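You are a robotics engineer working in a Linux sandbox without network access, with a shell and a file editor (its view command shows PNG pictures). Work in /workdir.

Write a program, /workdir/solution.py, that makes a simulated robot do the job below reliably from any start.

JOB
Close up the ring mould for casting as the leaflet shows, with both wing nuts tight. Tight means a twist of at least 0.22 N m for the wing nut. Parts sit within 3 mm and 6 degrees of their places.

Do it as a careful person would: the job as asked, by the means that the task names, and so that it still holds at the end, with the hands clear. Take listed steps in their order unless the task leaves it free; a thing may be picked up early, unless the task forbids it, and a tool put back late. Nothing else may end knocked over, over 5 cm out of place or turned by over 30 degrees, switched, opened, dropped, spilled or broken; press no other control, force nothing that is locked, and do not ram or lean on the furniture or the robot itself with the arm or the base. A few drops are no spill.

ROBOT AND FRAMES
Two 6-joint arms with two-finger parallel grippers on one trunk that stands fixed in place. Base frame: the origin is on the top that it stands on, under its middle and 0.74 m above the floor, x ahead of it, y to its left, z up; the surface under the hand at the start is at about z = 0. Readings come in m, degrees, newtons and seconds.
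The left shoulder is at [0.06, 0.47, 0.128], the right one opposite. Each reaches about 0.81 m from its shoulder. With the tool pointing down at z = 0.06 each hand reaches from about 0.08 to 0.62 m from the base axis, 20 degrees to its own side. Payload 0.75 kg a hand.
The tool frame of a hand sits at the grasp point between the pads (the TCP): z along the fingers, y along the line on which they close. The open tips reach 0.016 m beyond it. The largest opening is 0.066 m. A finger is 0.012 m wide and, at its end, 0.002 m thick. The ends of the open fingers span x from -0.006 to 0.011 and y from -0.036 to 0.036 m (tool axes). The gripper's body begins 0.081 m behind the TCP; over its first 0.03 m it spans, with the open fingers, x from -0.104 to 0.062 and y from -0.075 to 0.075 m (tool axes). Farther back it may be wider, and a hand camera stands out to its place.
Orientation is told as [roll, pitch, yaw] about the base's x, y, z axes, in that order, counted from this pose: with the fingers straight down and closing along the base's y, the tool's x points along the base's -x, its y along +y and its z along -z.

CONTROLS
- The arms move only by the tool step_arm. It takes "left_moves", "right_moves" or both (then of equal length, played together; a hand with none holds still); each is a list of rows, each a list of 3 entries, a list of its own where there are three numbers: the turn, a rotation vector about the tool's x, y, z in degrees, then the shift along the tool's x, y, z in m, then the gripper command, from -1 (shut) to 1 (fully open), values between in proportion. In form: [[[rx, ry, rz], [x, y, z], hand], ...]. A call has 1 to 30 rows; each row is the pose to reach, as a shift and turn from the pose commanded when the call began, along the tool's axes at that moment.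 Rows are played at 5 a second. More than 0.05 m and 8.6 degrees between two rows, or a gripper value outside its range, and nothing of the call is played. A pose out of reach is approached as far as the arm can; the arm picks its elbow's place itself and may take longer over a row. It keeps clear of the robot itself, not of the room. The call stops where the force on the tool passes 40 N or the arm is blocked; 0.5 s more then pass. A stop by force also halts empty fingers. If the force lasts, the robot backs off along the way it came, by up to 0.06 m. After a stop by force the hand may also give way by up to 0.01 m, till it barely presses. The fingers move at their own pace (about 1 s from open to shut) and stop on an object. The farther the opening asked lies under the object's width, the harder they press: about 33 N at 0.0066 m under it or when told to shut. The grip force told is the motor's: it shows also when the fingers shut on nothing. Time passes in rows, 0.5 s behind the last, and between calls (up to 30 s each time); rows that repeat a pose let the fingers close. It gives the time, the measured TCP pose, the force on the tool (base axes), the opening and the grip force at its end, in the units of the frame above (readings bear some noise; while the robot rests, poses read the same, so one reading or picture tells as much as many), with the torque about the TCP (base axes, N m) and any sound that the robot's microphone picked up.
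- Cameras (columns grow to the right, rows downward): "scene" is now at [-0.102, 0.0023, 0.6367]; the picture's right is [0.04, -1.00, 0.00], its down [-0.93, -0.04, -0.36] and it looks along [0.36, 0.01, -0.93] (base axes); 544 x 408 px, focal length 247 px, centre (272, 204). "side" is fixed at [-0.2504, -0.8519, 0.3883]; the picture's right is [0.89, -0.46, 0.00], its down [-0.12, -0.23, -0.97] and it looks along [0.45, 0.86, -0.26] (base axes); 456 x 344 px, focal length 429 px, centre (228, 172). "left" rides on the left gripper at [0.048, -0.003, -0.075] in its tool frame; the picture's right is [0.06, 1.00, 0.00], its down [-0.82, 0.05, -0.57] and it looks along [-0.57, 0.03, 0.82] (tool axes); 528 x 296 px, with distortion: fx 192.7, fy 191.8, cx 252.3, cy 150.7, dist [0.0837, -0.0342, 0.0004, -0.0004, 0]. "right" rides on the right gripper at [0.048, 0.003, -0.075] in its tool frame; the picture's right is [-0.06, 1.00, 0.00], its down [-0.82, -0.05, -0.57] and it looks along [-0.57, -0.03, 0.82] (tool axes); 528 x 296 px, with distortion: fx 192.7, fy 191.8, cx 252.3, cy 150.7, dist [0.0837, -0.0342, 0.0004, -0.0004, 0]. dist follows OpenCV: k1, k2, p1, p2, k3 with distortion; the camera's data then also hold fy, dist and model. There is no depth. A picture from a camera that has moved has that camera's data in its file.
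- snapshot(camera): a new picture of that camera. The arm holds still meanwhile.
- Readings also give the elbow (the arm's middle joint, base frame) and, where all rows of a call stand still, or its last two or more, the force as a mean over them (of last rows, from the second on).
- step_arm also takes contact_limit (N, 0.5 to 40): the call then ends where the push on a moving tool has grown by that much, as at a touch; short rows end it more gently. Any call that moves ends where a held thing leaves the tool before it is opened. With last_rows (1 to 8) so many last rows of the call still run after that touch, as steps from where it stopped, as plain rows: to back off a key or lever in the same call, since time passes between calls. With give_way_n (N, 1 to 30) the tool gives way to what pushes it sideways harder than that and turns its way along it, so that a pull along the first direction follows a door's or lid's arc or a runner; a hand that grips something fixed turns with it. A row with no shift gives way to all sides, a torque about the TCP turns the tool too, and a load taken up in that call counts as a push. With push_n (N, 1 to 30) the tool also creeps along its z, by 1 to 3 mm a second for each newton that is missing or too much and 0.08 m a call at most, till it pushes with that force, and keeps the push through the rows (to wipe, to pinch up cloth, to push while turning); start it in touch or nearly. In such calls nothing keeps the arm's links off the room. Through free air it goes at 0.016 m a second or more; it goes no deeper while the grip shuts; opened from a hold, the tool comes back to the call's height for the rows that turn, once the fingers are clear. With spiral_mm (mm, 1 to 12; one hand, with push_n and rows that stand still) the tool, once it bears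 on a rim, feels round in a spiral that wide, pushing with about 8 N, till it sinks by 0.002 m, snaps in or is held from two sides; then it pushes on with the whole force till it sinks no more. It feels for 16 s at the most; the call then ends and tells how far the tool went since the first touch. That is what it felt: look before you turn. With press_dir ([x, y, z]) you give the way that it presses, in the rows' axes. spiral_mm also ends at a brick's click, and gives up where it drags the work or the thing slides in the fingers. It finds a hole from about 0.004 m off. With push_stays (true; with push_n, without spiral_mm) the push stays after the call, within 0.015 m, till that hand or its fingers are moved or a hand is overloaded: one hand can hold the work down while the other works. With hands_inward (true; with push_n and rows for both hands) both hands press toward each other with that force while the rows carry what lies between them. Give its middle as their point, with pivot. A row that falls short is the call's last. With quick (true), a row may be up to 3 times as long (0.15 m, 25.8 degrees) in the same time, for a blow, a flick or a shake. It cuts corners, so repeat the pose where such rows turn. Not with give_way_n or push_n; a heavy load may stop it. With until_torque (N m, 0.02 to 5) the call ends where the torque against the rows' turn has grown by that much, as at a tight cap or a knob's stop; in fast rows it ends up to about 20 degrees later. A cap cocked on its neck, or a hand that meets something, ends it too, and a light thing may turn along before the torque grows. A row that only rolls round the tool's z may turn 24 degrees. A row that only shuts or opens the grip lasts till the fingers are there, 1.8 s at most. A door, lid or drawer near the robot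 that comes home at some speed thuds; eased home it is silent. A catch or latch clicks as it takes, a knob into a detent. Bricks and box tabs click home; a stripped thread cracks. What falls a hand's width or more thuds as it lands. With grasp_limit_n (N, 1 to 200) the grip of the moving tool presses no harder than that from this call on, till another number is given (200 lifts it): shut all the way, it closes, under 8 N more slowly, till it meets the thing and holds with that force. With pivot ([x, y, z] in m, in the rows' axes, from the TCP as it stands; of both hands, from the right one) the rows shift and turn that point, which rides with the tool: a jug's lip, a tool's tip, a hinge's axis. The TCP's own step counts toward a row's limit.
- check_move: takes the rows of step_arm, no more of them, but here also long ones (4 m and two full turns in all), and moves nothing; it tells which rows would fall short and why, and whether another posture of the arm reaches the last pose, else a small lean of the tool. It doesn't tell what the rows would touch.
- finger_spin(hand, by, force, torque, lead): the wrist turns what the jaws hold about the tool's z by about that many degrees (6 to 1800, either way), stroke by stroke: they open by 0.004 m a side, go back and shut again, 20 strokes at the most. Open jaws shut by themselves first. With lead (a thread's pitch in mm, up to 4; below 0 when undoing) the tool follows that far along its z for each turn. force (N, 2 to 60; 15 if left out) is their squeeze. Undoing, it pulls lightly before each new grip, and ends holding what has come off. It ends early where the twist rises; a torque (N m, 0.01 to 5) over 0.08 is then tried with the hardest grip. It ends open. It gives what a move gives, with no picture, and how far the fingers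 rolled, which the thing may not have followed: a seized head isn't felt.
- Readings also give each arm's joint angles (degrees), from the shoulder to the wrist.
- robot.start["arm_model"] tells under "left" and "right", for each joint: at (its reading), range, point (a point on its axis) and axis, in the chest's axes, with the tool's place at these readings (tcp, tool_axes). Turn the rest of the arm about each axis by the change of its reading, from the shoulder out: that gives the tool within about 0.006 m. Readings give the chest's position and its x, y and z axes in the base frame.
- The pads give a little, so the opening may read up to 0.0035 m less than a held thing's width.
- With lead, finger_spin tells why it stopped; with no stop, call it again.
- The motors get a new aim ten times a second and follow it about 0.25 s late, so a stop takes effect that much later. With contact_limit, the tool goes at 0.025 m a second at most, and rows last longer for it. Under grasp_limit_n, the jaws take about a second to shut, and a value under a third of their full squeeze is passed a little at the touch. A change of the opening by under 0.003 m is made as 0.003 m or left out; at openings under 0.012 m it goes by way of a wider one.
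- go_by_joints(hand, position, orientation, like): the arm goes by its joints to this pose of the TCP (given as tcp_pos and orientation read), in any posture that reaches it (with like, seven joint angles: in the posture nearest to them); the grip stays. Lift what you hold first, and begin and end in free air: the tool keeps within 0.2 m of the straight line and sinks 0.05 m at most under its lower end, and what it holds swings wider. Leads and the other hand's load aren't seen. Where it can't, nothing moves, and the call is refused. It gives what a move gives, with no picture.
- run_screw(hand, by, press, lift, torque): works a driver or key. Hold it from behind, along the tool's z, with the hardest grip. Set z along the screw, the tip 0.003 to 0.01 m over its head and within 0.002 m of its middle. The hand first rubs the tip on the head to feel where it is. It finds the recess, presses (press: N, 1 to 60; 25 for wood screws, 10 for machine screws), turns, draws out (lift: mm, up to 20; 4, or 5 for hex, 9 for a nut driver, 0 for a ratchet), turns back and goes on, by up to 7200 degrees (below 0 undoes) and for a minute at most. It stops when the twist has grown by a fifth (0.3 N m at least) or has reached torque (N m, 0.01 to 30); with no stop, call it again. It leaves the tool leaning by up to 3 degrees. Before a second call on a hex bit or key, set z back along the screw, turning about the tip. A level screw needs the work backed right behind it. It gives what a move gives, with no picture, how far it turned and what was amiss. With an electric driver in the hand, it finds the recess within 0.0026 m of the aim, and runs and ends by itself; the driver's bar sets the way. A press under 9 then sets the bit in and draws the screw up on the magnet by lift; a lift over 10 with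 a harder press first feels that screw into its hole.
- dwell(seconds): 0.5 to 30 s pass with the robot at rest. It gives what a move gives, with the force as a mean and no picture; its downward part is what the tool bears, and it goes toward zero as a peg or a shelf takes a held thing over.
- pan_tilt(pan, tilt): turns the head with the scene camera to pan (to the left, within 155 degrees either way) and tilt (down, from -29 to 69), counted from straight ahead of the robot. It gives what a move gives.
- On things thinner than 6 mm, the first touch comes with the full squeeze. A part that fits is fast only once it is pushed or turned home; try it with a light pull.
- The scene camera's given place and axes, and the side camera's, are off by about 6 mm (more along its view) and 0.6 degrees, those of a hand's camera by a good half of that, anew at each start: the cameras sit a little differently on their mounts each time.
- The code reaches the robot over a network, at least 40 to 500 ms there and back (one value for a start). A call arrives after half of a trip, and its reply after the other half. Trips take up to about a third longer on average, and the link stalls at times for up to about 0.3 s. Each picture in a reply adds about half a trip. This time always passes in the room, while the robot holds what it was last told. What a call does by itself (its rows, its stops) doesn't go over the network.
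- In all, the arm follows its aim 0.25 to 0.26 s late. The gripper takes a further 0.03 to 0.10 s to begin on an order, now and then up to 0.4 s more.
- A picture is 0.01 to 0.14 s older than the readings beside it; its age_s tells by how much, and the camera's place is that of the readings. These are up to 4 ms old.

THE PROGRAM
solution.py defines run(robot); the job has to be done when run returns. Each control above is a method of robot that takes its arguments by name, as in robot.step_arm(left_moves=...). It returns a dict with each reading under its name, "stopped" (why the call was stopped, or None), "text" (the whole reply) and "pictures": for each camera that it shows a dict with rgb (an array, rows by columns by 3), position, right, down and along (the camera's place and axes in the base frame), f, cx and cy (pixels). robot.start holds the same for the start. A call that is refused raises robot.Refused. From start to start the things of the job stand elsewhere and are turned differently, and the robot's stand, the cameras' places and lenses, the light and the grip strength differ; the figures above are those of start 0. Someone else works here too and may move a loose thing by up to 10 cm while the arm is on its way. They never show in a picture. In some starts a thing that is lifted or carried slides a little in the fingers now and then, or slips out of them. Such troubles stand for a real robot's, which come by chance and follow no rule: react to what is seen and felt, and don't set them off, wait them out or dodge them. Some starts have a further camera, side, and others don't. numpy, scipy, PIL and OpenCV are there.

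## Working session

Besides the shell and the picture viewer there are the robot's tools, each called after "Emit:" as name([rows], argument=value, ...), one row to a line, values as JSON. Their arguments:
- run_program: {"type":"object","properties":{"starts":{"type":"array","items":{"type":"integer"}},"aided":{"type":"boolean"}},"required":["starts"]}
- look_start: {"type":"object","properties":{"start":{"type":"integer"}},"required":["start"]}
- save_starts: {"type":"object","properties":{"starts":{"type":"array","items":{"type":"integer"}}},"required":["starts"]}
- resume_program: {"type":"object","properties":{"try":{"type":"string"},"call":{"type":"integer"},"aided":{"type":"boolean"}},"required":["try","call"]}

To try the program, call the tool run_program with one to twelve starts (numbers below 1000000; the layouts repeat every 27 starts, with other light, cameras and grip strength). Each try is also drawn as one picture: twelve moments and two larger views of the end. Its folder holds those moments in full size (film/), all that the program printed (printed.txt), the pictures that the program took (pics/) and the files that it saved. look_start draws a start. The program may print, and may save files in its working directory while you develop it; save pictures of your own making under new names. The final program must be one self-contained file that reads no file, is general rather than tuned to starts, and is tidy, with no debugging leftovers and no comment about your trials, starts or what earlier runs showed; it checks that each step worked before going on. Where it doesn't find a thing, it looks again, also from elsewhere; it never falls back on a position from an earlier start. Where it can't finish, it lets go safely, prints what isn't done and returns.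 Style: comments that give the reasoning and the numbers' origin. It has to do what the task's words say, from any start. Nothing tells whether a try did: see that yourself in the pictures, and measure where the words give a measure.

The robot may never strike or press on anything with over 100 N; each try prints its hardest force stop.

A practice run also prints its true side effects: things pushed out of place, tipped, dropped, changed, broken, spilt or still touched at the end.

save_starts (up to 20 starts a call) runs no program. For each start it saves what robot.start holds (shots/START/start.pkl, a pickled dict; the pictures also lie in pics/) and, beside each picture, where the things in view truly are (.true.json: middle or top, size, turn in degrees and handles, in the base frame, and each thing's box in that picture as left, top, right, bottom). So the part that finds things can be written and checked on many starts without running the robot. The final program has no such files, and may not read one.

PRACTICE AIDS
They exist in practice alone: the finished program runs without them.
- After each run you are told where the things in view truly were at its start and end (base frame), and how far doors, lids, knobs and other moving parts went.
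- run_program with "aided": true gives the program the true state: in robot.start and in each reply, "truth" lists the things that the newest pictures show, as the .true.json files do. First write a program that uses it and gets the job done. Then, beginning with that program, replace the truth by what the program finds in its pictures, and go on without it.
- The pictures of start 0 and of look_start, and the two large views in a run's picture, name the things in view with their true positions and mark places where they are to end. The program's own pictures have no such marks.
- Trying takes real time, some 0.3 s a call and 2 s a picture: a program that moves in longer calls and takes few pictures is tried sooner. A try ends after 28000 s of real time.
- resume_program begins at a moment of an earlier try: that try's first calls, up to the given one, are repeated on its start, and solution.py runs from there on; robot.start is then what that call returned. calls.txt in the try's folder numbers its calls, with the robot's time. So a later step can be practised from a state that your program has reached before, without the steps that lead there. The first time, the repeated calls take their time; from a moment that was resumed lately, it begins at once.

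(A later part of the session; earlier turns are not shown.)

```bash
cd /workdir && cat src/50_arm.py src/55_room.py
```

```text
# ---------------------------------------------------------------- one arm

SIGHTING_NOISE = leeway(0.12, 0.12, 0.25, 0.25)  # what is left between a calibrated arm and its pictures


class Arm:
    """An arm that learns where it truly is from its pictures of the mould.

    Its poses are true poses in the frame in which the mould was first seen. Its `angles` are those
    that the motors read. Its `flaws` are what lies between the two: an offset for each joint, a
    twist of the arm's foot and a twist of the camera on its mount.
    """

    def __init__(self, robot, side):
        self.robot, self.side = robot, side
        self.chain = Chain(robot.start["arm_model"][side], robot.start["chest position"])
        self.mount, mount_doubt, _ = fit_mount(View(robot.start["pictures"][side]), side)
        self.flaws = np.zeros(18)
        # The spread of the joints' zeros as calibration shows it; the foot's takes in the scene camera's error.
        self.first_doubt = block_diag(np.diag(np.radians([1.2, 0.7, 0.7, 2.5, 2.5, 2.5]) ** 2),
                                      leeway(0.35, 1.0, 6, 1.5), mount_doubt)
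        self.doubt = self.first_doubt
        self.sightings = []
        self.opening = WIDEST
        self.lag = np.zeros((6, 2))  # for each joint, how much more it sags and sticks than `trail` supposes
        self.lag_doubt = np.tile(np.diag(np.radians([0.2, 0.1]) ** 2), (6, 1, 1))
        self.note(robot.start)
        self.aim = self.chain.tool(self.angles - self.trail(self.angles, 0))

    # ---- where it is

    def note(self, reply):
        self.reply = reply
        roll, pitch, yaw = self.reads("orientation")
        self.angles = self.chain.solve(hand_pose(self.reads("tcp_pos"), yaw, pitch, roll))

    def reads(self, name):
        return np.array(self.reply[f"{self.side}_{name}"])

    def foot(self):
        return pose(self.chain.shoulder) @ from_twist(self.flaws[6:12])

    def links(self, angles):
        base = self.foot() @ pose(-self.chain.shoulder)
        return [base @ link for link in self.chain.links(angles + self.flaws[:6])]

    @property
    def tool(self):
        return self.links(self.angles)[-1]

    @property
    def lens(self):
        """From the tool to the camera."""
        return self.mount @ from_twist(self.flaws[12:])

    def solve(self, tools):
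        return self.chain.solve(pose(self.chain.shoulder) @ inverse(self.foot()) @ tools) - self.flaws[:6]

    def slopes(self, angles, frame):
        """How the camera's twist, told in this frame, follows from the flaws."""
        *links, tool = self.links(angles)
        back = inverse(frame)
        joints = [adjoint(back @ link)[:, :3] @ axis for link, axis in zip(links, Chain.AXES)]
        return np.c_[np.transpose(joints), adjoint(back @ self.foot()), adjoint(back @ tool @ self.lens)]

    def doubt_at(self, view, frame):
        """How far from its place a thing may seem to be in this picture, as the covariance of its twist."""
        slopes = self.slopes(view.angles, frame)
        return slopes @ self.doubt @ slopes.T + SIGHTING_NOISE

    def look(self):
        view = View(self.robot.snapshot(camera=self.side)["pictures"][self.side])
        view.angles = self.chain.solve(view.camera @ inverse(MOUNTS[self.side]))
        view.camera = self.links(view.angles)[-1] @ self.lens
        view.blind = finger_mask(view, self.lens, float(self.reads("grip_width")))
        return view

    def learn(self, view, mould, fit):
        """Takes in that the mould, which is at `mould`, seemed to be at `fit`, and corrects the view's camera."""
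        noise = np.linalg.inv(fit.information / 4 + 1e-3 * np.eye(6)) + SIGHTING_NOISE
        self.sightings.append((view.angles, inverse(view.camera) @ fit.frame, np.linalg.inv(noise)))
        for _ in range(3):
            information = np.linalg.inv(self.first_doubt)
            pull = information @ self.flaws
            for angles, seen, weight in self.sightings:
                miss = to_twist(inverse(mould) @ self.links(angles)[-1] @ self.lens @ seen)
                slopes = self.slopes(angles, mould)
                information += slopes.T @ weight @ slopes
                pull += slopes.T @ weight @ miss
            self.doubt = np.linalg.inv(information)
            self.flaws -= self.doubt @ pull
        view.camera = self.links(view.angles)[-1] @ self.lens

    # ---- how it moves

    def trail(self, angles, sense):
        """By how much the joints rest beyond their command after turning in this sense (-1 to 1).

        Measured on slow ramps: the shoulder's sag and friction grow with the reach.
        """
        reach = self.chain.upper * np.cos(angles[1]) + self.chain.fore * np.cos(angles[1] + angles[2])
        sag = np.radians([0, 2.4 * reach, 0.4, 0, 0, 0]) + self.lag[:, 0]
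        friction = np.radians([0.15, 0.22 + 1.1 * reach, 0.3, 0.15, 0.15, 0.2]) + self.lag[:, 1]
        return sag - friction * sense

    def way(self, start, end, stride):
        """Joint angles from start to end, the TCP evenly round the shoulder, outward and upward."""
        ends = np.array([self.chain.tool(start)[:3, 3], self.chain.tool(end)[:3, 3]]) - self.chain.shoulder
        polar = np.c_[np.hypot(*ends[:, :2].T), np.arctan2(ends[:, 1], ends[:, 0]), ends[:, 2]]
        count = int(max(norm(ends[1] - ends[0]), 0.28 * np.abs(end - start).max()) / stride) + 1
        parts = np.arange(1, count + 1)[:, None] / count
        tools = np.array([self.chain.tool(angles) for angles in start + (end - start) * parts])
        radius, azimuth, height = (polar[0] + (polar[1] - polar[0]) * parts).T
        tools[:, :3, 3] = np.c_[radius * np.cos(azimuth), radius * np.sin(azimuth), height] + self.chain.shoulder
        return self.chain.solve(tools)

    def command(self, aims, **options):
        """Plays commanded poses as rows. Returns why the robot stopped early, or None."""
        fine, last = [], self.aim
        for aim in aims:
            gap = gap_between(last, aim)
            count = int(max(norm(gap[3:]) / 0.048, np.degrees(norm(gap[:3])) / 8.4)) + 1  # a row's limits
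            fine += [nudged(last, gap * k / count) for k in range(1, count + 1)]
            last = aim
        # Twenty rows turn by less than half a turn, so that their rotation vectors don't wrap.
        for chunk in np.array_split(fine, (len(fine) + 19) // 20):
            twists = [to_twist(inverse(self.aim) @ aim) for aim in chunk]
            grip = 2 * self.opening / WIDEST - 1
            rows = [[np.degrees(twist[:3]).tolist(), twist[3:].tolist(), grip] for twist in twists]
            self.note(self.robot.step_arm(**{f"{self.side}_moves": rows}, **options))
            self.aim = chunk[-1]
            if self.reply["stopped"]:
                self.aim = self.chain.tool(self.angles - self.trail(self.angles, 0))
                return self.reply["stopped"]
        return None

    def follow(self, path, rest=2, free=True, **options):
        """Moves along these joint angles, with the command ahead by what the joints will trail."""
        senses = np.tanh(np.diff([self.angles, *path], axis=0) / np.radians(0.04))
        aims = [self.chain.tool(angles - self.trail(angles, sense)) for angles, sense in zip(path, senses)]
        travel = np.abs(path[-1] - self.angles)
        stopped = self.command(aims + aims[-1:] * rest, **options)
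        if free and not stopped and not options:
            self.learn_lag(self.angles - path[-1], senses[-1], travel)
        return stopped

    def learn_lag(self, misses, senses, travel):
        """A Kalman filter for each joint's sag and friction; the sag is known less well after a long way."""
        for joint in np.flatnonzero((np.abs(senses) > 0.7) & (np.abs(misses) < np.radians(1))):
            doubt, slope = self.lag_doubt[joint], np.array([1, -senses[joint]])
            doubt += np.diag([np.radians(0.05) ** 2 + (0.01 * min(travel[joint], 0.3)) ** 2, np.radians(0.03) ** 2])
            gain = doubt @ slope / (slope @ doubt @ slope + np.radians(0.1) ** 2)
            self.lag[joint] += gain * misses[joint]
            doubt -= np.outer(gain, slope @ doubt)

    def move(self, tool, stride=0.03, **options):
        return self.follow(self.way(self.angles, self.solve(tool), stride), **options)

    def set_opening(self, opening, **options):
        self.opening = opening
        self.command([self.aim] * 3, **options)
        return float(self.reads("grip_width"))

    def take_aim(self):
        """Makes the commanded pose known again after a call that moved it by itself."""
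        aim = self.chain.tool(self.angles - self.trail(self.angles, 0))
        orientation = Rotation.from_matrix(aim[:3, :3] @ FINGERS_DOWN).as_euler("xyz", degrees=True)
        self.note(self.robot.go_by_joints(hand=self.side, position=aim[:3, 3].tolist(), orientation=orientation.tolist(),
                                          like=self.reads("joint angles").tolist()))
        self.aim = aim


# ---------------------------------------------------------------- room to move

# The robot's own fixed parts, measured from the hands' pictures: the head's post, and the arms' feet.
POST = [rod(0, 0, 50, 0, 40), block(0, 0, 74, 74, 40, 53), rod(0, 0, 33, 53, 102),
        rod(0, 0, 18, 0, 450).moved(shift(-0.003, 0, 0.1) @ turn(Y, -20))]
FEET = [solid for y in (470, -470) for solid in (rod(60, y, 102, 0, 12), rod(60, y, 72, 0, 150), block(-60, y, 100, 104, 0, 70))]

# The hand behind the fingers, in the tool's frame: rail, small camera, motor, big camera housing, wrist.
HAND_BODY = [block(-1, 0, 52, 156, -106, -62), block(42, 0, 36, 22, -92, -70), block(-8, 0, 62, 52, -140, -106),
             block(-80, 0, 70, 52, -148, -100), block(0, 0, 64, 64, -230, -140)]


def arm_solids(arm, with_hand):
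    """The upper arm and the forearm as they stand now, and if asked for the hand."""
    _, shoulder, elbow, _, wrist, _, tool = arm.links(arm.angles)
    solids = [limb(shoulder[:3, 3], elbow[:3, 3], 0.05), limb(elbow[:3, 3], wrist[:3, 3], 0.05)]
    if with_hand:
        solids += [solid.moved(tool) for solid in HAND_BODY + [block(-2, 0, 50, 130, -62, 17)]]
    return solids


BODY_SKIN = skin(HAND_BODY, 0.02)


def hand_points(opening):
    """Points on the hand, in the tool's frame. Each finger is a wedge that grows from its tip to its root."""
    points = []
    for back in (0, 3, 6, 10, 14, 19, 25, 32, 40, 50, 62, 74):
        grown = min(back, 62)
        for x in np.linspace(-2 - 0.36 * grown, 7 + 0.22 * grown, 3 + grown // 20):
            points += [(x, y, 16 - back) for y in (0.1 * grown, 1.5 + 0.43 * grown)]
    return np.vstack([*both_fingers(np.array(points), opening), BODY_SKIN])


def clearance(tools, points, solids, enough=0.03):
    """For each tool pose, how near the points that ride with it come to the solids."""
    clouds = points @ tools[:, :3, :3].transpose(0, 2, 1) + tools[:, None, :3, 3]
    low, high = clouds.min(1), clouds.max(1)
    gaps = np.full(len(tools), enough)
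    for solid in solids:
        middle, reach = solid.frame[:3, 3], np.abs(solid.frame[:3, :3]) @ solid.half + enough
        near = ((low < middle + reach) & (high > middle - reach)).all(1)
        if near.any():
            gaps[near] = np.minimum(gaps[near], solid.distance(clouds[near]).min(1))
    return gaps


def lowest(tools, points):
    """For each tool pose, the height of the lowest point."""
    return (tools[:, 2, :3] @ points.T).min(1) + tools[:, 2, 3]


def route(arm, goal, points, solids):
    """Joint angles that lead through free air to the goal, or None.

    The direct way comes first; then ways that draw the hand up and toward its shoulder at either end.
    """
    def drawn_in(tool, inward, up):
        out = (tool[:3, 3] - arm.chain.shoulder) * [1, 1, 0]
        return shift(*(up * Z - out / norm(out) * min(inward, max(norm(out) - 0.25, 0)))) @ tool

    start = arm.tool
    ends = np.array([start, goal])
    # 15 mm cover what the joints trail on the way; an end that has less sets the measure.
    wanted = min(0.015, clearance(ends, points, solids).min() - 2 * MM, lowest(ends, points).min() - 2 * MM)
    detours = [(0, 0), (0, 0.025), (0.03, 0.05), (0.09, 0.03), (0.09, 0.08), (0.18, 0.08), (0.28, 0.12)]
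    for leave, arrive in sorted(itertools.product(detours, repeat=2), key=np.sum):
        stops = [drawn_in(tool, *detour) for tool, detour in ((start, leave), (goal, arrive)) if any(detour)]
        knots = [arm.angles, *arm.solve(np.array(stops + [goal]))]
        if arm.chain.room(np.array(knots[1:])).min() < 1:
            continue
        path = np.vstack([arm.way(a, b, 0.012) for a, b in zip(knots, knots[1:])])
        tools = np.array([arm.links(angles)[-1] for angles in path])
        if (arm.chain.room(path).min() > min(1, arm.chain.room(arm.angles) - 1)
                and min(clearance(tools, points, solids).min(), lowest(tools, points).min()) > wanted):
            return np.vstack([arm.way(a, b, 0.03) for a, b in zip(knots, knots[1:])])
    return None


def comfort(arm, tools, backs, opening, solids):
    """How good each tool pose is to work at, with the way to it from a pose farther back; -inf if it won't do."""
    points = hand_points(opening)
    # The fingers' tips may just touch the table; the hand's body has to stay well off it.
    usable = (lowest(tools, points) > -0.8 * MM) & (lowest(tools, BODY_SKIN) > 8 * MM)
    room = np.minimum(arm.chain.room(arm.solve(tools)), arm.chain.room(arm.solve(backs)))
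    usable &= room > 4
    marks = np.full(len(tools), -np.inf)
    if usable.any():
        tools, backs = tools[usable], backs[usable]
        stages = [tools * (1 - part) + backs * part for part in (0, 0.3, 0.65, 1)]
        gap = np.min([clearance(stage, points, solids) for stage in stages], 0) / MM
        body_gap = np.min([clearance(stage, BODY_SKIN, solids) for stage in stages[::3]], 0) / MM
        marks[usable] = np.where((gap > 1) & (body_gap > 4), -12 / np.maximum(gap, 1) - 40 / np.maximum(body_gap, 1)
                                 - 15 / np.minimum(room[usable], 30), -np.inf)
    return marks
```

```bash
cd /workdir && cat src/60_finding.py dev/rec.py dev/e0.py dev/bench0.py dev/e6.py dev/t26.py build.py
```

```text
# ---------------------------------------------------------------- finding things on the mat

AREA = np.array([[-0.1, -0.58], [0.62, 0.6]])  # the part of the table in front of the robot


def cover(view, solids, grow):
    """The pixels that these solids cover when they are grown by so much."""
    mask = np.zeros((view.height, view.width), np.uint8)
    for solid in solids:
        grown = Solid(inverse(view.camera) @ solid.frame, solid.half + grow, solid.is_round)
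        points = skin([grown], max(grown.half.min() / 2, grown.half.max() / 8))
        pixels = view.project(points[points[:, 2] > 0.02])
        if len(pixels):
            cv2.fillConvexPoly(mask, cv2.convexHull(np.round(pixels).astype(np.int32)), 1)
    return mask > 0


class Colours:
    """A picture sorted into green mat and bare things, these into dark, light and warm (brass, wood).

    `fine` is the distance at which its camera shows the parts well enough to tell them apart.
    """

    def __init__(self, view, hiders, fine=0.25):
        self.view, self.fine = view, fine
        self.hidden = cover(view, hiders, 4 * MM) | (view.blind > 0.5)
        red, green, blue = cv2.GaussianBlur(view.rgb, (0, 0), 0.6).transpose(2, 0, 1)
        greenness = (green - red) / (green + red + 10)  # about 0.2 on the mat, in shadow too, and 0 on metal
        is_mat = cv2.erode(((greenness > 0.12) & (green > 50) & ~self.hidden).astype(np.uint8), np.ones((3, 3))) > 0
        mat, bright = (np.median(greenness[is_mat]), np.median(green[is_mat])) if is_mat.sum() > 500 else (0.2, 130)
        light = np.clip((red / bright - 0.68) / 0.15, 0, 1)  # black steel has 0.6 at most, bright steel 0.9 at least
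        warm = np.clip(((red - blue) / (red + blue + 10) - 0.14) / 0.08, 0, 1)
        # Brass that mirrors the mat is a dark olive.
        self.bare = np.clip(1.6 - 2.2 * greenness / mat, 0, 1) * (1 - warm * (1 - light))
        glare = np.clip((red - 235) / 15, 0, 1)  # it takes the colour out of brass
        self.tones = {"dark": self.bare * (1 - light), "light": self.bare * light * (1 - warm),
                      "warm": self.bare * light * np.maximum(warm, glare)}
        # What stands on the table is seen against the mat, not against wall or floor.
        table = np.zeros(is_mat.shape, np.uint8)
        if is_mat.any():
            cv2.fillConvexPoly(table, cv2.convexHull(cv2.findNonZero(is_mat.astype(np.uint8))), 1)
        self.hidden |= table == 0
        self.hidden[[0, -1]] = self.hidden[:, [0, -1]] = True

    def likeness(self, tone, face, surround, spots):
        """For each spot, how well the face has this tone and its surround the mat's, and what share of it is in view."""
        frames = inverse(self.view.camera) @ spots
        places = []
        for points in (face, surround):
            pixels = self.view.project(points @ frames[:, :3, :3].transpose(0, 2, 1) + frames[:, None, :3, 3])
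            pixels = np.clip(np.round(pixels), 0, [self.view.width - 1, self.view.height - 1]).astype(int)
            places.append((pixels[..., 1], pixels[..., 0]))
        (inner, outer), image = places, self.tones[tone]
        share = 1 - self.hidden[inner].mean(1)
        # A known neighbour may stand in the surround, but not one of the same tone: the face might be its rim.
        amiss = np.where(self.hidden[outer], image[outer], self.bare[outer]).mean(1)
        return (image[inner] * ~self.hidden[inner]).mean(1) / np.maximum(share, 0.3) - 1.3 * amiss, share

    def judge(self, thing, others=()):
        """The thing as it fits this picture best near its place, and the weight of this picture's word on it."""
        rest, spot, eye = thing.rest, thing.spot, self.view.camera[:3, 3]
        distance = norm(thing.middle - eye)
        if distance > 1.7 * self.fine or not self.view.shows(self.view.pixels(carry(spot, rest.face))).any():
            return thing, 0.0
        face, surround = carry(spot, rest.face), carry(spot, rest.surround)
        behind = eye + (surround - eye) * (eye[2] / (eye[2] - surround[:, 2:]))
        free, clear = np.ones(len(face), bool), np.ones(len(surround), bool)
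        for solid in solids_of(others):
            free &= ~solid.hides(face, eye, 2 * MM)
        for solid in solids_of([thing, *others]):
            clear &= ~solid.hides(behind, eye, 0.3 * MM)
        if free.mean() < 0.6 or clear.mean() < 0.2:
            return thing, 0.0
        probes = thing.kind.tone, rest.face[free], rest.surround[clear]
        share = self.likeness(*probes, spot[None])[1][0] * free.mean()
        for scale in (1.2, 0.5):
            trials = trials_near(spot, leeway(0, 4 * scale * (len(rest.yaws) > 1), scale * rest.step / MM, 0), 100)
            marks, shares = self.likeness(*probes, trials)
            best = np.argsort(-marks - 0.5 * shares)[:4]
            spot = nudged(spot, np.mean([gap_between(spot, trial) for trial in trials[best]], 0))
        weight = min((self.fine / distance) ** 3, 3) * np.clip((min(share, shares[best[0]]) - 0.6) / 0.35, 0, 1) ** 2
        # The edges tell the rests apart, which may be much alike in colour.
        frame = spot @ rest.frame
        edges = thing.kind.shape.seen_from(carry(inverse(frame), eye))
        sharpness = self.view.rate([inverse(self.view.camera) @ frame], edges, 1)[0]
        return Thing(thing.kind, frame, rest, max(marks[best[0]], 0) * (0.85 + 0.6 * sharpness)), weight

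    def guesses(self, kind):
        """Things of this kind that the picture seems to show."""
        pixels = np.argwhere((self.tones[kind.tone] > 0.5) & ~self.hidden)[:, ::-1]
        for rest in kind.rests:
            seeds = self.view.on_level(pixels, rest.face[0, 2])
            seeds = seeds[((seeds[:, :2] > AREA[0]) & (seeds[:, :2] < AREA[1])).all(1)
                          & (norm(seeds - self.view.camera[:3, 3], axis=1) < 1.5 * self.fine)]
            seeds = np.unique(np.round(seeds[:, :2] / rest.step), axis=0) * rest.step
            spots = np.tile([turn(Z, yaw) @ shift(*-rest.face[0, :2]) for yaw in rest.yaws], (len(seeds), 1, 1))
            spots[:, :2, 3] += np.repeat(seeds, len(rest.yaws), 0)
            for probes, least in ((6, 0.0), (20, 0.1), (90, 0.2)):  # a few probes rule out most poses
                marks, shares = self.likeness(kind.tone, rest.face[:probes], rest.surround[:probes], spots)
                likely = (marks > least) & (shares > 0.65)
                spots, marks = spots[likely], (marks + 0.5 * shares)[likely]
            for _ in range(kind.count + 3):
                if not len(spots):
                    break
                best = spots[marks.argmax()]
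                thing, weight = self.judge(Thing(kind, best @ rest.frame, rest))
                if weight > 0.05 and thing.mark > 0.5:
                    yield thing
                apart = norm(spots[:, :2, 3] - best[:2, 3], axis=1) > rest.size / 3
                spots, marks = spots[apart], marks[apart]


def weighed(thing, pictures, others, mark, weight):
    """The thing as all the pictures have it, counting in an earlier opinion of this mark and weight."""
    others = [other for other in others if not other.overlaps(thing)]
    seen = [(Thing(thing.kind, thing.frame, thing.rest, mark), weight)] + [colours.judge(thing, others) for colours in pictures]
    marks, weights = np.transpose([(one.mark, weight) for one, weight in seen])
    step = np.average([gap_between(thing.spot, one.spot) for one, _ in seen], 0, (weights * marks) ** 2 + 1e-9)
    return Thing(thing.kind, nudged(thing.spot, step) @ thing.rest.frame, thing.rest, np.average(marks, 0, weights))


def distinct(guesses):
    """The guesses that are worth keeping: of those that are much the same, the best."""
    kept = []
    for thing in sorted(guesses, key=lambda thing: -thing.mark):
        if thing.mark > 0.4 and not any(other.rest is thing.rest and norm(other.middle - thing.middle) < 5 * MM
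                                        for other in kept):
            kept.append(thing)
    return kept


def best_of(things, wanted):
    """The surest things that can all be there, up to the wanted number of each kind."""
    chosen = []
    # Standing upright is the more likely, and a corner of a large thing may pass for a small one.
    for thing in sorted(things, key=lambda t: -t.mark - 0.04 * (t.rest is t.kind.rests[0]) - (t.rest.size > 0.1)):
        if (thing.mark > 0.58 and sum(other.kind is thing.kind for other in chosen) < wanted[thing.kind]
                and not any(thing.overlaps(other) for other in chosen)):
            chosen.append(thing)
    return chosen


def close_fit(view, thing, covariance, hiders=()):
    """The thing's pose from its edges; the covariance is that of the twist of its spot on the table."""
    shape = thing.kind.shape.moved(thing.rest.frame)
    fit = locate(view, view.camera, shape, thing.spot, covariance, trials_near(thing.spot, covariance, 600), hiders=hiders)
    return fit._replace(frame=fit.frame @ thing.rest.frame)
import pickle,time
np.set_printoptions(precision=2,suppress=True,linewidth=170)
class Rec:
    """dev: records calls and replies"""
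    def __init__(s,robot): s.r=robot;s.start=robot.start;s.Refused=robot.Refused;s.L=[];s.truth=robot.start.get('truth')
    def __getattr__(s,n):
        def f(**k):
            try: r=getattr(s.r,n)(**k)
            except s.Refused as e: s.L.append((n,k,str(e)));raise
            s.L.append((n,k,dict(r)));s.truth=r.get('truth',s.truth);return r
        return f
    def save(s): pickle.dump((dict(s.start),s.L),open('log.pkl','wb'))
LOG=open('log.txt','w')
def log(*a): print(*a,file=LOG,flush=True)
def dm(t): return np.r_[np.degrees(t[:3]),t[3:]*1e3]
KEEP=[]
def keep(tag,*a): KEEP.append((tag,)+a)
def run(robot):
    r=Rec(robot)
    try: main(r)
    finally: r.save();pickle.dump([(k[0],)+tuple(x.__dict__|{'_evidence':{}} if isinstance(x,View) else x for x in k[1:]) for k in KEEP],open('keep.pkl','wb'))
def find_mould(view):
    trials=[shift(x,y,MOULD_TOP) for x,y in lattice(np.arange(0.1,0.26,0.004),np.arange(-0.1,0.1,0.004))]
    return locate(view,view.camera,LOWER_HALF,shift(0.18,0,MOULD_TOP),leeway(0.01,2,50,0.1),trials,spread=1)
def sight(arm,mould,shape=LOWER_HALF,hiders=()):
    v=arm.look();d=arm.doubt_at(v,mould)
    fit=locate(v,v.camera,shape,mould,d,trials_near(mould,2*d,5000 if len(arm.sightings)<2 else 500),spread=3 if len(arm.sightings)<2 else 2,hiders=hiders)
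    log('  mould',dm(to_twist(inverse(mould)@fit.frame)),'sd',dm(np.sqrt(np.diag(d))),round(fit.share,2),round(fit.mark,2))
    keep('mould',v,v.camera.copy(),fit.frame)
    if fit.share>0.5: arm.learn(v,mould,fit)
    return v,fit
def err(arm,goal): return dm(gap_between(goal,arm.tool))
def park(a): a.move(hand_pose([0.26,0.44*(1 if a.side=='left' else -1),0.22]))
def calibrate(a,M):
    s=1 if a.side=='left' else -1;c=M[:3,3]
    for d,yaw,pitch in(([0.04,0.2*s,0.12],-90*s,-15),([0.04,0.03*s,0.13],-20*s,10),([0.02,0.0,0.10],70*s,0),([0.0,0.05*s,0.08],-90*s,0)):
        g=hand_pose(c+d,yaw,pitch);log(a.chain.room(a.solve(g)));a.move(g,rest=3);log('err',err(a,g));sight(a,M)
    log('flaws',np.degrees(a.flaws[:6]),dm(a.flaws[6:12]),dm(a.flaws[12:]))

def setup(robot):
    L,R=Arm(robot,'left'),Arm(robot,'right')
    for a in(R,L): a.take_aim();park(a)
    v=View(robot.snapshot(camera='scene')['pictures']['scene']);f=find_mould(v);M=f.frame;log(M[:3,3],heading(M),f.share)
    for a in(R,L): calibrate(a,M);a.move(shift(z=0.06)@a.tool);park(a)
    return L,R,M
GROUND = lattice(np.arange(-0.08, 0.47, 0.025), np.arange(-0.5, 0.56, 0.025), [0.015])
def shown_ground(view, camera, hiders):
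    points = carry(inverse(camera), GROUND)
    worth = np.clip((0.42 - norm(points, axis=1)) / 0.14, 0, 0.9) * (points[:, 2] > 0.05)
    for step in (X, Y, -X, -Y):
        worth *= view.shows(view.project(points + 0.018 * step))
    shown = np.flatnonzero(worth)
    for solid in hiders:
        worth[shown[solid.hides(GROUND[shown], camera[:3, 3], 0.005)]] = 0
    return worth
def vantages(arm, view, solids):
    tools = np.array([hand_pose((x, y, 0.17), yaw) for x, y, yaw in lattice(np.arange(0, 0.37, 0.06), around(0.54, 0.06), range(0, 360, 45))])
    tools = tools[comfort(arm, tools, tools, WIDEST, solids) > -2.6]
    tools = tools[norm(tools[:,:2,3]-arm.chain.shoulder[:2],axis=1)>0.18]
    return tools, np.array([shown_ground(view, tool @ arm.lens, solids) for tool in tools])
def park2(a):
    out=(a.tool[:3,3]-a.chain.shoulder)*[1,1,0];az=np.degrees(np.arctan2(out[1],out[0]))
    if norm(out)>0.26: a.move(hand_pose(a.chain.shoulder*[1,1,0]+out/norm(out)*0.25+[0,0,0.25],az),rest=0)
    a.move(hand_pose(a.chain.shoulder*[1,1,0]+[0.2,0,0.25]))
def main(robot):
    TT={}
    def addT():
        for t in robot.truth or []: TT[(t['name'],round(t['centre'][0],2),round(t['centre'][1],2))]=t
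    addT()
    L,R=Arm(robot,'left'),Arm(robot,'right')
    for a in(R,L): a.take_aim();park2(a)
    robot.pan_tilt(pan=0,tilt=69)
    v=View(robot.snapshot(camera='scene')['pictures']['scene']);f=find_mould(v);M=f.frame;log(M[:3,3],heading(M),f.share);addT()
    keep('scene',v,M,robot.truth,[arm_solids_d(a,True) for a in(L,R)])
    T,F=true_things(list(TT.values()))
    S=POST+FEET+F+[s.moved(M) for s in LOWER_HALF.solids]
    V=[]
    for a in(R,L):
        s=1 if a.side=='left' else -1;c=M[:3,3]
        for d,yaw,pitch in(([0.04,0.2*s,0.12],-90*s,-15),([0.04,0.03*s,0.13],-20*s,10),([0.02,0.0,0.10],70*s,0),([0.0,0.05*s,0.08],-90*s,0)):
            a.move(hand_pose(c+d,yaw,pitch));v,_=sight(a,M);addT();V.append((a,v,robot.truth,[arm_solids_d(o,o is not a) for o in(L,R)]))
        a.move(shift(z=0.06)@a.tool,rest=0);park2(a)
    need=np.exp(-0.5*(np.maximum(norm((GROUND[:,:2]-[0.15,0.05])/[0.27,0.45],axis=1)-1,0)/0.15)**2)
    for a,v,t,o in V:
        v.camera=a.links(v.angles)[-1]@a.lens;keep('cal',v,a.side,t,o);need*=1-0.7*shown_ground(v,v.camera,S)
    C=[];W=[]
    for a in(L,R):
        tools,w=vantages(a,[v for b,v,_,_ in V if b is a][0],S);C+=[(a,t) for t in tools];W.append(w)
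    W=np.vstack(W);ch=[]
    for n in range(10):
        i=(W@need).argmax();need=need*(1-W[i]);ch.append(C[i])
    for a in(R,L):
        for b,t in sorted(ch,key=lambda c:c[1][1,3]*(1 if a is R else -1)):
            if b is not a: continue
            p=route(a,t,hand_points(WIDEST),S)
            if p is None: log('no route');continue
            a.follow(p);log('err',err(a,t));v=a.look();addT();keep('sur',v,a.side,robot.truth,[arm_solids_d(o,o is not a) for o in(L,R)])
        if a is R: park2(a)
    keep('truth',list(TT.values()))
def arm_solids_d(a,h): return [(s.frame,s.half,s.is_round) for s in arm_solids(a,h)]
from t25 import *
FOOT=Shape(POST,[circle(0,0,z,r,40) for z,r in((0,50),(40,50))])
ims=[]
for run in RUNS[:int(sys.argv[1])]:
    D=load(run);world(D);v=D['scene'];o=inverse(D['W'])
    f=locate(v,v.camera,FOOT,np.eye(4),leeway(.01,.01,10,.1),[shift(x,y) for x,y in lattice(around(.03,.002),around(.03,.002))],spread=1)
    print(run,'post',f.frame[:2,3]*1e3,'true',o[:2,3]*1e3,round(f.share,2));ims.append(crop(v,[0,0,0],35,300,0.7,[over(v,FOOT,f.frame)]))
    fixed=[s.moved(f.frame) for s in POST+FEET]+[s.moved(D['M']) for s in LOWER_HALF.solids]
    t0=time.time();C=Colours(v,fixed+v.arms,1.0)
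    B=best_of([t for k in OTHERS+[UPPER_HALF] for t in C.guesses(k)],{k:k.count for k in OTHERS+PARTS})
    for t in B: t.frame=close_fit(v,t,leeway(.01,3,8,.1)).frame
    big=solids_of([t for t in B if t.kind in OTHERS]);P=[];G=[];K=L=[t for t in B if t.kind is UPPER_HALF]
    for n,v in enumerate(D['views']):
        t0=time.time();C=Colours(v,fixed+v.arms+big);P.append(C)
        new=[t for k in PARTS for t in C.guesses(k)];t1=time.time()
        G=distinct([weighed(t,P,L,0.3,0.25) for t in G+new])
        L=best_of(G+[weighed(t,P,L,t.mark,0.5) for t in K],{k:k.count for k in PARTS})
        if len(sys.argv)>2: print('  ',v.tag,'%.1f %.1fs'%(t1-t0,time.time()-t1),len(G),len(L),[desc(D,t) for t in L if not ok(D,t)])
    print('  final',len(L),[desc(D,t) for t in L]);print('  rest',[desc(D,t) for t in G if t not in L and not ok(D,t) and t.mark>0.55 and t.kind is not CORE])
mont(ims,'v/a.png',6)
import glob,sys
src=''.join(open(f).read() for f in sorted(glob.glob('/workdir/src/*.py')))
open('/workdir/dev/lib.py','w').write(src)
if len(sys.argv)>1:
    open('/workdir/solution.py','w').write(src+''.join('\n\n'+open('/workdir/dev/'+f+'.py').read() for f in sys.argv[1:] if f!='final'))
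```

```bash
cd /workdir && cat dev/e4b.py dev/e5.py dev/tools.py dev/ds.py; ls runs; ls runs/012*; cat shots/0/pics/*scene.true.json | head -c 3000
```

```text
KINDS={'dowel pin':PIN,'slot core':CORE,'upper mould half':UPPER_HALF,'pouring bush':BUSH,'thick washer':WASHER,'wing nut':NUT}
def true_things(T):
    out=[];fixed=[]
    for t in T:
        c=np.array(t['centre'])
        if t['name'] in KINDS:
            k=KINDS[t['name']];out.append(Thing(k,shift(c[0],c[1],0)@turn(Z,t['yaw']-(90 if k in(CORE,UPPER_HALF) else 0))))
        elif t['name']=='mould leaflet':
            fixed.append(block(0,0,10,420,0,300).moved(shift(c[0],c[1],0)@turn(Z,t['yaw']+90)@shift(-0.092)@turn(Y,28)))
        else: fixed.append(Solid(pose(c)@turn(Z,t['yaw']),np.array(t['size'])/2,False))
    return out,fixed
def tlog(robot,name,near):
    for t in robot.truth or []:
        if KINDS.get(t['name']) is name and norm(np.array(t['centre'])-near)<0.04: log('   TRUTH',t['name'],np.array(t['centre'])*1e3,t['yaw'],t['tilt'],np.array(t['foot_top_z'])*1e3)
class Job:
    def __init__(s,robot):
        s.robot=robot;L,R,s.M=setup(robot);s.arms=[L,R];s.placed=[];s.things=[];s.fixed=[]
    def solids(s,but=None): return POST+FEET+s.fixed+[x.moved(s.M) for x in LOWER_HALF.solids]+[x for t in s.things+s.placed if t is not but for x in t.solids]
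    def go(s,a,goal,held=None):
        pts=hand_points(float(a.reads('grip_width')))
        if held is not None: pts=np.vstack([pts,carry(held[1],skin(held[0].shape.solids,0.012))])
        for o in s.arms:
            if o is not a and abs(o.tool[1,3])<0.4: s.go(o,hand_pose([0.26,0.44*np.sign(o.chain.shoulder[1]),0.22]))
        p=route(a,goal,pts,s.solids());assert p is not None
        a.follow(p)
        if norm(a.tool[:3,3]-goal[:3,3])>0.006: log('resync',err(a,goal));a.take_aim();a.move(goal)
    def plan(s,thing,goals,lift):
        best=(-np.inf,)
        for g in thing.kind.grips:
            for a in s.arms:
                if best[0]>-g.cost-2.3: continue
                picks=thing.frame@thing.kind.likes@g.tool
                m=comfort(a,picks,picks@shift(z=-0.035),g.width+0.014,s.solids(thing))
                if m.max()==-np.inf: continue
                for k,goal in enumerate(goals):
                    puts=goal@thing.kind.spins@g.tool
                    n=comfort(a,puts,shift(z=lift)@puts,g.width+0.008,s.solids(thing))
                    sc=m.max()+n.max()-g.cost
                    if sc>best[0]: best=(sc,a,g,m.argmax(),k,n.argmax())
        return best
    def pick(s,thing,a,g,like):
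        k=thing.kind
        a.opening=g.width+0.014
        grasp=lambda:thing.frame@k.likes[like]@g.tool
        s.go(a,grasp()@shift(z=-0.035));a.command([a.aim]*2)
        v=a.look();c=leeway(0.05,3 if len(k.spins)==2 else .01,4,0.3)+a.doubt_at(v,thing.frame)
        f=locate(v,v.camera,k.shape,thing.frame,c,trials_near(thing.frame,c,600));keep('hover',v,k.name,f.frame)
        log('hover',k.name,a.side,dm(gap_between(thing.frame,f.frame)),round(f.share,2),round(f.mark,2))
        thing.frame=f.frame
        for z in(0.016,0.006,0): a.move(grasp()@shift(z=-z),0.006,rest=1)
        log(' at grasp',err(a,grasp()))
        before=a.tool
        w=a.set_opening(0);log(' width',w,a.reads('gripper_force'),'moved',dm(gap_between(before,a.tool)))
        hold=inverse(a.tool)@thing.frame@k.likes[like]
        hold[:3,3]-=Y*carry(hold,[0,0,carry(g.tool,PAD[:3,3])[2]])[1]
        s.things.remove(thing)
        a.move(shift(z=0.04)@a.tool,0.01)
        return hold
    def inhand(s,a,k,hold,v):
        c=leeway(2,2 if len(k.spins)==2 else .01,1,1)
        f=locate(v,a.lens,k.shape,hold,c,trials_near(hold,c,300));keep('held',v,k.name,f.frame,a.lens)
        log(' held',dm(gap_between(hold,f.frame)),round(f.share,2),'foot at',(a.tool@f.frame)[:3,3]*1e3);tlog(s.robot,k,a.tool[:3,3])
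        return f.frame
    def put(s,k,a,hold,goal,mouth,depth):
        """goal: part frame when its foot is level with the mould's top; mouth: height at which it meets its seat's rim"""
        hover=max(mouth,0.025)+0.012
        s.go(a,shift(z=hover)@goal@inverse(hold),(k,hold))
        hid=[x.moved(a.tool@hold) for x in k.shape.solids]+[x for t in s.placed for x in t.solids]
        up=[t for t in s.placed if t.kind is UPPER_HALF]
        v,f=sight(a,s.M,UPPER_HALF.shape if up else LOWER_HALF,[h for h in hid if not up or h.half[1]<0.09]) if not up else s.sight_upper(a,hid)
        h2=s.inhand(a,k,hold,v)
        if k is UPPER_HALF: hold=h2
        at=lambda z:shift(z=z)@goal@inverse(hold)
        for z in(0.008,0.004,0.0015): a.move(at(mouth+z),0.004,rest=1);log('  ',err(a,at(mouth+z)))
        z=mouth+0.0015
        while z>-depth:
            z-=0.004;st=a.move(at(z),0.002,rest=1);e=err(a,at(z));log('  z',round(z*1e3,1),e,a.reads('contact_force'),st,a.reads('grip_width'))
            if e[5]>6: break
        foot=inverse(s.M)@a.tool@hold;log(' foot',dm(to_twist(foot)))
        keep('in',a.look(),k.name);tlog(s.robot,k,a.tool[:3,3])
        return foot
    def sight_upper(s,a,hid):
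        v=a.look();d=a.doubt_at(v,s.M)+leeway(.1,.2,.3,.5)
        fit=locate(v,v.camera,UPPER_HALF.shape,s.M,d,trials_near(s.M,2*d,300),hiders=[h for h in hid if h.half[1]<0.09 and h.half[0]!=0.018])
        log('  upper',dm(to_twist(inverse(s.M)@fit.frame)),round(fit.share,2));return v,fit
    def release(s,k,a,g,foot):
        a.move(a.tool,rest=1);a.set_opening(g.width+0.008);a.move(a.tool@shift(z=-0.035),0.008)
        s.placed.append(Thing(k,s.M@foot));keep('after',a.look(),k.name);tlog(s.robot,k,(s.M@foot)[:3,3])
def tests(s,k,a,hold,goal,mouth,rest,offs):
    hover=max(mouth,0.025)+0.012
    s.go(a,shift(z=hover)@goal@inverse(hold),(k,hold))
    hid=[x.moved(a.tool@hold) for x in k.shape.solids]+[x for t in s.placed for x in t.solids]
    up=[t for t in s.placed if t.kind is UPPER_HALF]
    v,f=sight(a,s.M,LOWER_HALF,hid) if not up else s.sight_upper(a,hid)
    h2=s.inhand(a,k,hold,v)
    if k is UPPER_HALF: hold=h2
    for n,o in enumerate(offs):
        at=lambda z:shift(o[0]*MM,o[1]*MM,z)@goal@inverse(hold)
        foot=lambda:(inverse(goal[:3,3:] .T.repeat(1,0).size and pose(goal[:3,3]))@a.tool@hold)[:3,3]*1e3
        for z in(0.009,0.005,0.002): a.move(at(mouth+z),0.004,rest=1)
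        f0=foot();a.move(at(mouth-0.004),0.002,rest=1,free=False);f1=foot()
        log(' T',o,'above',f0,'pushed',f1,a.reads('contact_force'))
        if f1[2]>mouth*1e3-2.2:
            t0=a.reply['t'];st=a.command([a.aim]*3,push_n=8,spiral_mm=4,press_dir=(-a.tool[2,:3]).tolist())
            log('   spiral',st,round(a.reply['t']-t0,1),foot(),a.reads('contact_force'),[(x,a.reply[x]) for x in a.reply if not x.startswith(('left_','right_','chest','head','truth','pictures','text','stopped','t','left j','right j'))])
            tlog(s.robot,k,a.tool[:3,3])
            a.aim=a.chain.tool(a.angles-a.trail(a.angles,0))
            if n==len(offs)-1: break
            a.move(shift(z=0.022)@a.tool,0.004,free=False);a.take_aim()
            v=a.look();h2=s.inhand(a,k,hold,v)
        elif n<len(offs)-1: a.move(at(mouth+0.014),0.004,free=False)
    at=lambda z:pose(np.r_[(a.tool@hold)[:2,3],goal[2,3]+z],goal[:3,:3])@inverse(hold)
    a.move(at(rest-0.004),0.002,free=False);log(' seated',foot(),a.reads('contact_force'))
    keep('in',a.look(),k.name);tlog(s.robot,k,a.tool[:3,3])
    return inverse(s.M)@goal@shift(z=rest)
def main(robot):
    T=robot.start['truth'];J=Job(robot);J.things,J.fixed=true_things(T)
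    J.things.append(Thing(PIN,shift(-0.005,0.099))) if sum(t.kind is PIN for t in J.things)<2 else 0
    O=[(0,0),(1,0),(-1,0),(0,1),(0,-1),(2,0),(0,-2),(-2,2),(0,0)]
    for k,spots,mouth,rest in((PIN,DOWEL_HOLES,0,-.012),(CORE,POCKETS,-.0027,-.012),(UPPER_HALF,[(0,0)],0.02,0),(BUSH,[(0,0)],0.034,.022),(WASHER,STUDS,0.0245,.013)):
        goals=[J.M@shift(x*MM,y*MM) for x,y in spots]
        while goals:
            thing=[t for t in J.things if t.kind is k][0];t0=time.time()
            if k is CORE:
                robot.snapshot(camera='scene');tt,_=true_things(robot.truth)
                c=[t for t in tt if t.kind is CORE and abs(t.frame[1,3])>0.1]
                J.things=[t for t in J.things if t.kind is not CORE]+c;thing=c[0]
            b=J.plan(thing,[shift(z=rest+0.003)@g for g in goals],max(mouth,0.025)+0.009-rest)
            if len(b)==1: log('no plan',k.name);return
            sc,a,g,like,i,spin=b;log('PLAN',k.name,round(sc,1),a.side,g.cost,i,'t',round(time.time()-t0,1))
            hold=J.pick(thing,a,g,like)
            if a.reads('grip_width')<0.003: a.set_opening(0.04);continue
            foot=tests(J,k,a,hold,goals.pop(i)@k.spins[spin],mouth,rest,O if k is not CORE or len(goals)==3 else O[:1]);J.release(k,a,g,foot)
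import os,sys,pickle,glob;os.chdir('/workdir');sys.path[:0]=['/workdir','/workdir/dev']
from lib import *
from mont import mont
np.set_printoptions(precision=2,suppress=True,linewidth=170)
def show(v,items,box=None,size=400,gamma=0.7,text=None):
    if box is None:
        uv=np.vstack([i[0] for i in items]);c=(uv.min(0)+uv.max(0))/2;r=max((uv.max(0)-uv.min(0)).max()/2+8,16);box=(c[0]-r,c[1]-r,2*r,2*r)
    if box=='all': box=(0,0,v.width,v.height)
    S=size/box[2];im=(255*(v.rgb[...,::-1]/255.)**gamma).astype(np.uint8)
    im=cv2.warpAffine(im,np.array([[S,0,-S*box[0]],[0,S,-S*box[1]]],float),(size,int(round(box[3]*S))),flags=cv2.INTER_CUBIC)
    for uv,col in items:
        for u in (uv-box[:2])*S:
            if np.all(abs(u)<3000): cv2.circle(im,(int(u[0]*8),int(u[1]*8)),9,col,-1,cv2.LINE_AA,3)
    if text: cv2.putText(im,str(text),(3,14),0,0.45,(0,255,255),1)
    return im
def over(v,shape,frame,col=(0,0,255),camera=None):
    camera=v.camera if camera is None else camera
    e=shape.seen_from(carry(inverse(frame),camera[:3,3]));return v.project(carry(inverse(camera)@frame,e[:,:3])),col
def unview(d):
    v=View.__new__(View);v.__dict__.update(d);return v
def kept(run):
    return [tuple(unview(x) if isinstance(x,dict) and 'rgb' in x else x for x in k) for k in pickle.load(open(glob.glob('runs/%03d_*/keep.pkl'%run)[0] if isinstance(run,int) else run+'/keep.pkl','rb'))]
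def crop(v,p,r=45,size=300,gamma=0.7,items=(),text=None):
    c=v.pixels(np.array(p,float));return show(v,list(items),(c[0]-r,c[1]-r,2*r,2*r),size,gamma,text)
from tools import *
exec(open('dev/bench0.py').read());exec(open('dev/e4b.py').read())
def load(run):
    K=kept(run);D=dict(views=[])
    sol=lambda o:[Solid(*s) for a in o for s in a]
    for k in K:
        if k[0]=='scene': D['scene']=k[1];D['M']=k[2];k[1].arms=sol(k[4])
        if k[0] in('cal','sur'): k[1].arms=sol(k[4]);k[1].tag=k[0]+k[2][0];D['views'].append(k[1])
        if k[0]=='truth': D['T']=k[1]
    return D
RUNS=sorted(glob.glob('runs/013_*')+glob.glob('runs/014_*'))
003_start0
004_start0
005_start0
006_start1
006_start2
006_start3
007_start1
008_start1
009_start1
010_start1
011_start1
012_start1
013_start34
014_start31
014_start37
014_start40
014_start47
014_start51
calls.txt
film
film.png
keep.pkl
log.pkl
log.txt
pics
printed.txt
solution.py
{"time_s": 0.0, "things": [{"name": "dowel pin", "centre": [-0.013, 0.266, 0.016], "size": [0.01, 0.01, 0.032], "yaw": 22.0, "tilt": 0, "foot_top_z": [0.0, 0.032], "box": [163, 251, 171, 257]}, {"name": "slot core", "centre": [0.145, 0.204, 0.015], "size": [0.038, 0.016, 0.029], "yaw": -128.0, "tilt": 0, "foot_top_z": [0.0, 0.029], "box": [193, 189, 209, 205]}, {"name": "slot core", "centre": [0.304, 0.269, 0.015], "size": [0.038, 0.016, 0.029], "yaw": 22.0, "tilt": 0, "foot_top_z": [0.0, 0.029], "box": [182, 139, 192, 155]}, {"name": "slot core", "centre": [-0.036, 0.091, 0.015], "size": [0.038, 0.016, 0.029], "yaw": -155.0, "tilt": 0, "foot_top_z": [0.0, 0.029], "box": [230, 257, 242, 275]}, {"name": "slot core", "centre": [0.259, 0.079, 0.015], "size": [0.038, 0.016, 0.029], "yaw": -152.0, "tilt": 0, "foot_top_z": [0.0, 0.029], "box": [244, 155, 255, 171]},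 {"name": "upper mould half", "centre": [0.268, -0.31, 0.017], "size": [0.192, 0.106, 0.034], "yaw": -97.0, "tilt": 0, "foot_top_z": [0.0, 0.034], "box": [348, 146, 418, 189]}, {"name": "pouring bush", "centre": [0.015, 0.159, 0.02], "size": [0.032, 0.032, 0.04], "yaw": 144.0, "tilt": 0, "foot_top_z": [0.0, 0.04], "box": [202, 236, 217, 251]}, {"name": "thick washer", "centre": [0.272, 0.017, 0.003], "size": [0.024, 0.024, 0.005], "yaw": -21.0, "tilt": 0, "foot_top_z": [0.0, 0.005], "box": [267, 158, 275, 166]}, {"name": "thick washer", "centre": [0.234, 0.14, 0.003], "size": [0.024, 0.024, 0.005], "yaw": -63.0, "tilt": 0, "foot_top_z": [0.0, 0.005], "box": [224, 168, 233, 176]}, {"name": "wing nut", "centre": [0.01, -0.197, 0.011], "size": [0.041, 0.018, 0.021], "yaw": -24.0, "tilt": 0, "foot_top_z": [0.0, 0.021], "box": [345, 246, 354, 261]}, {"name": "wing nut", "centre": [0.044, -0.07, 0.011], "size": [0.041, 0.018, 0.021], "yaw": 178.0, "tilt": 0, "foot_top_z": [0.0, 0.021], "box": [297, 230, 303, 246]}, {"name": "mould leaflet", "centre": [0.461, 0.044, 0.133], "size": [0.42, 0.193, 0.265], "yaw": -87.0, "tilt": 0, "foot_top_z": [0.0, 0.265], "box": [174, 12, 354, 136]}, {"name": "aluminium ingot", "centre": [0.446, 0.47, 0.016], "size": [0.18, 0.052, 0.032], "yaw": -2.0, "tilt": 0, "foot_top_z": [0.0, 0.032], "box": [116, 83, 149, 133]}, {"name": "aluminium ingot", "centre": [0.451, 0.395, 0.016], "size": [0.18, 0.052, 0.032], "yaw": 3.0, "tilt": 0, "foot_top_z": [0.0, 0.032], "box": [143, 83, 169, 132]}, {"name": "dowel holder", "centre": [0.206, 0.32, 0.008], "size": [0.17, 0.05, 0.016], "yaw": -90.0, "tilt": 0, "foot_top_z": [0.0, 0.016], "box": [132, 166, 196, 187]}]}
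```

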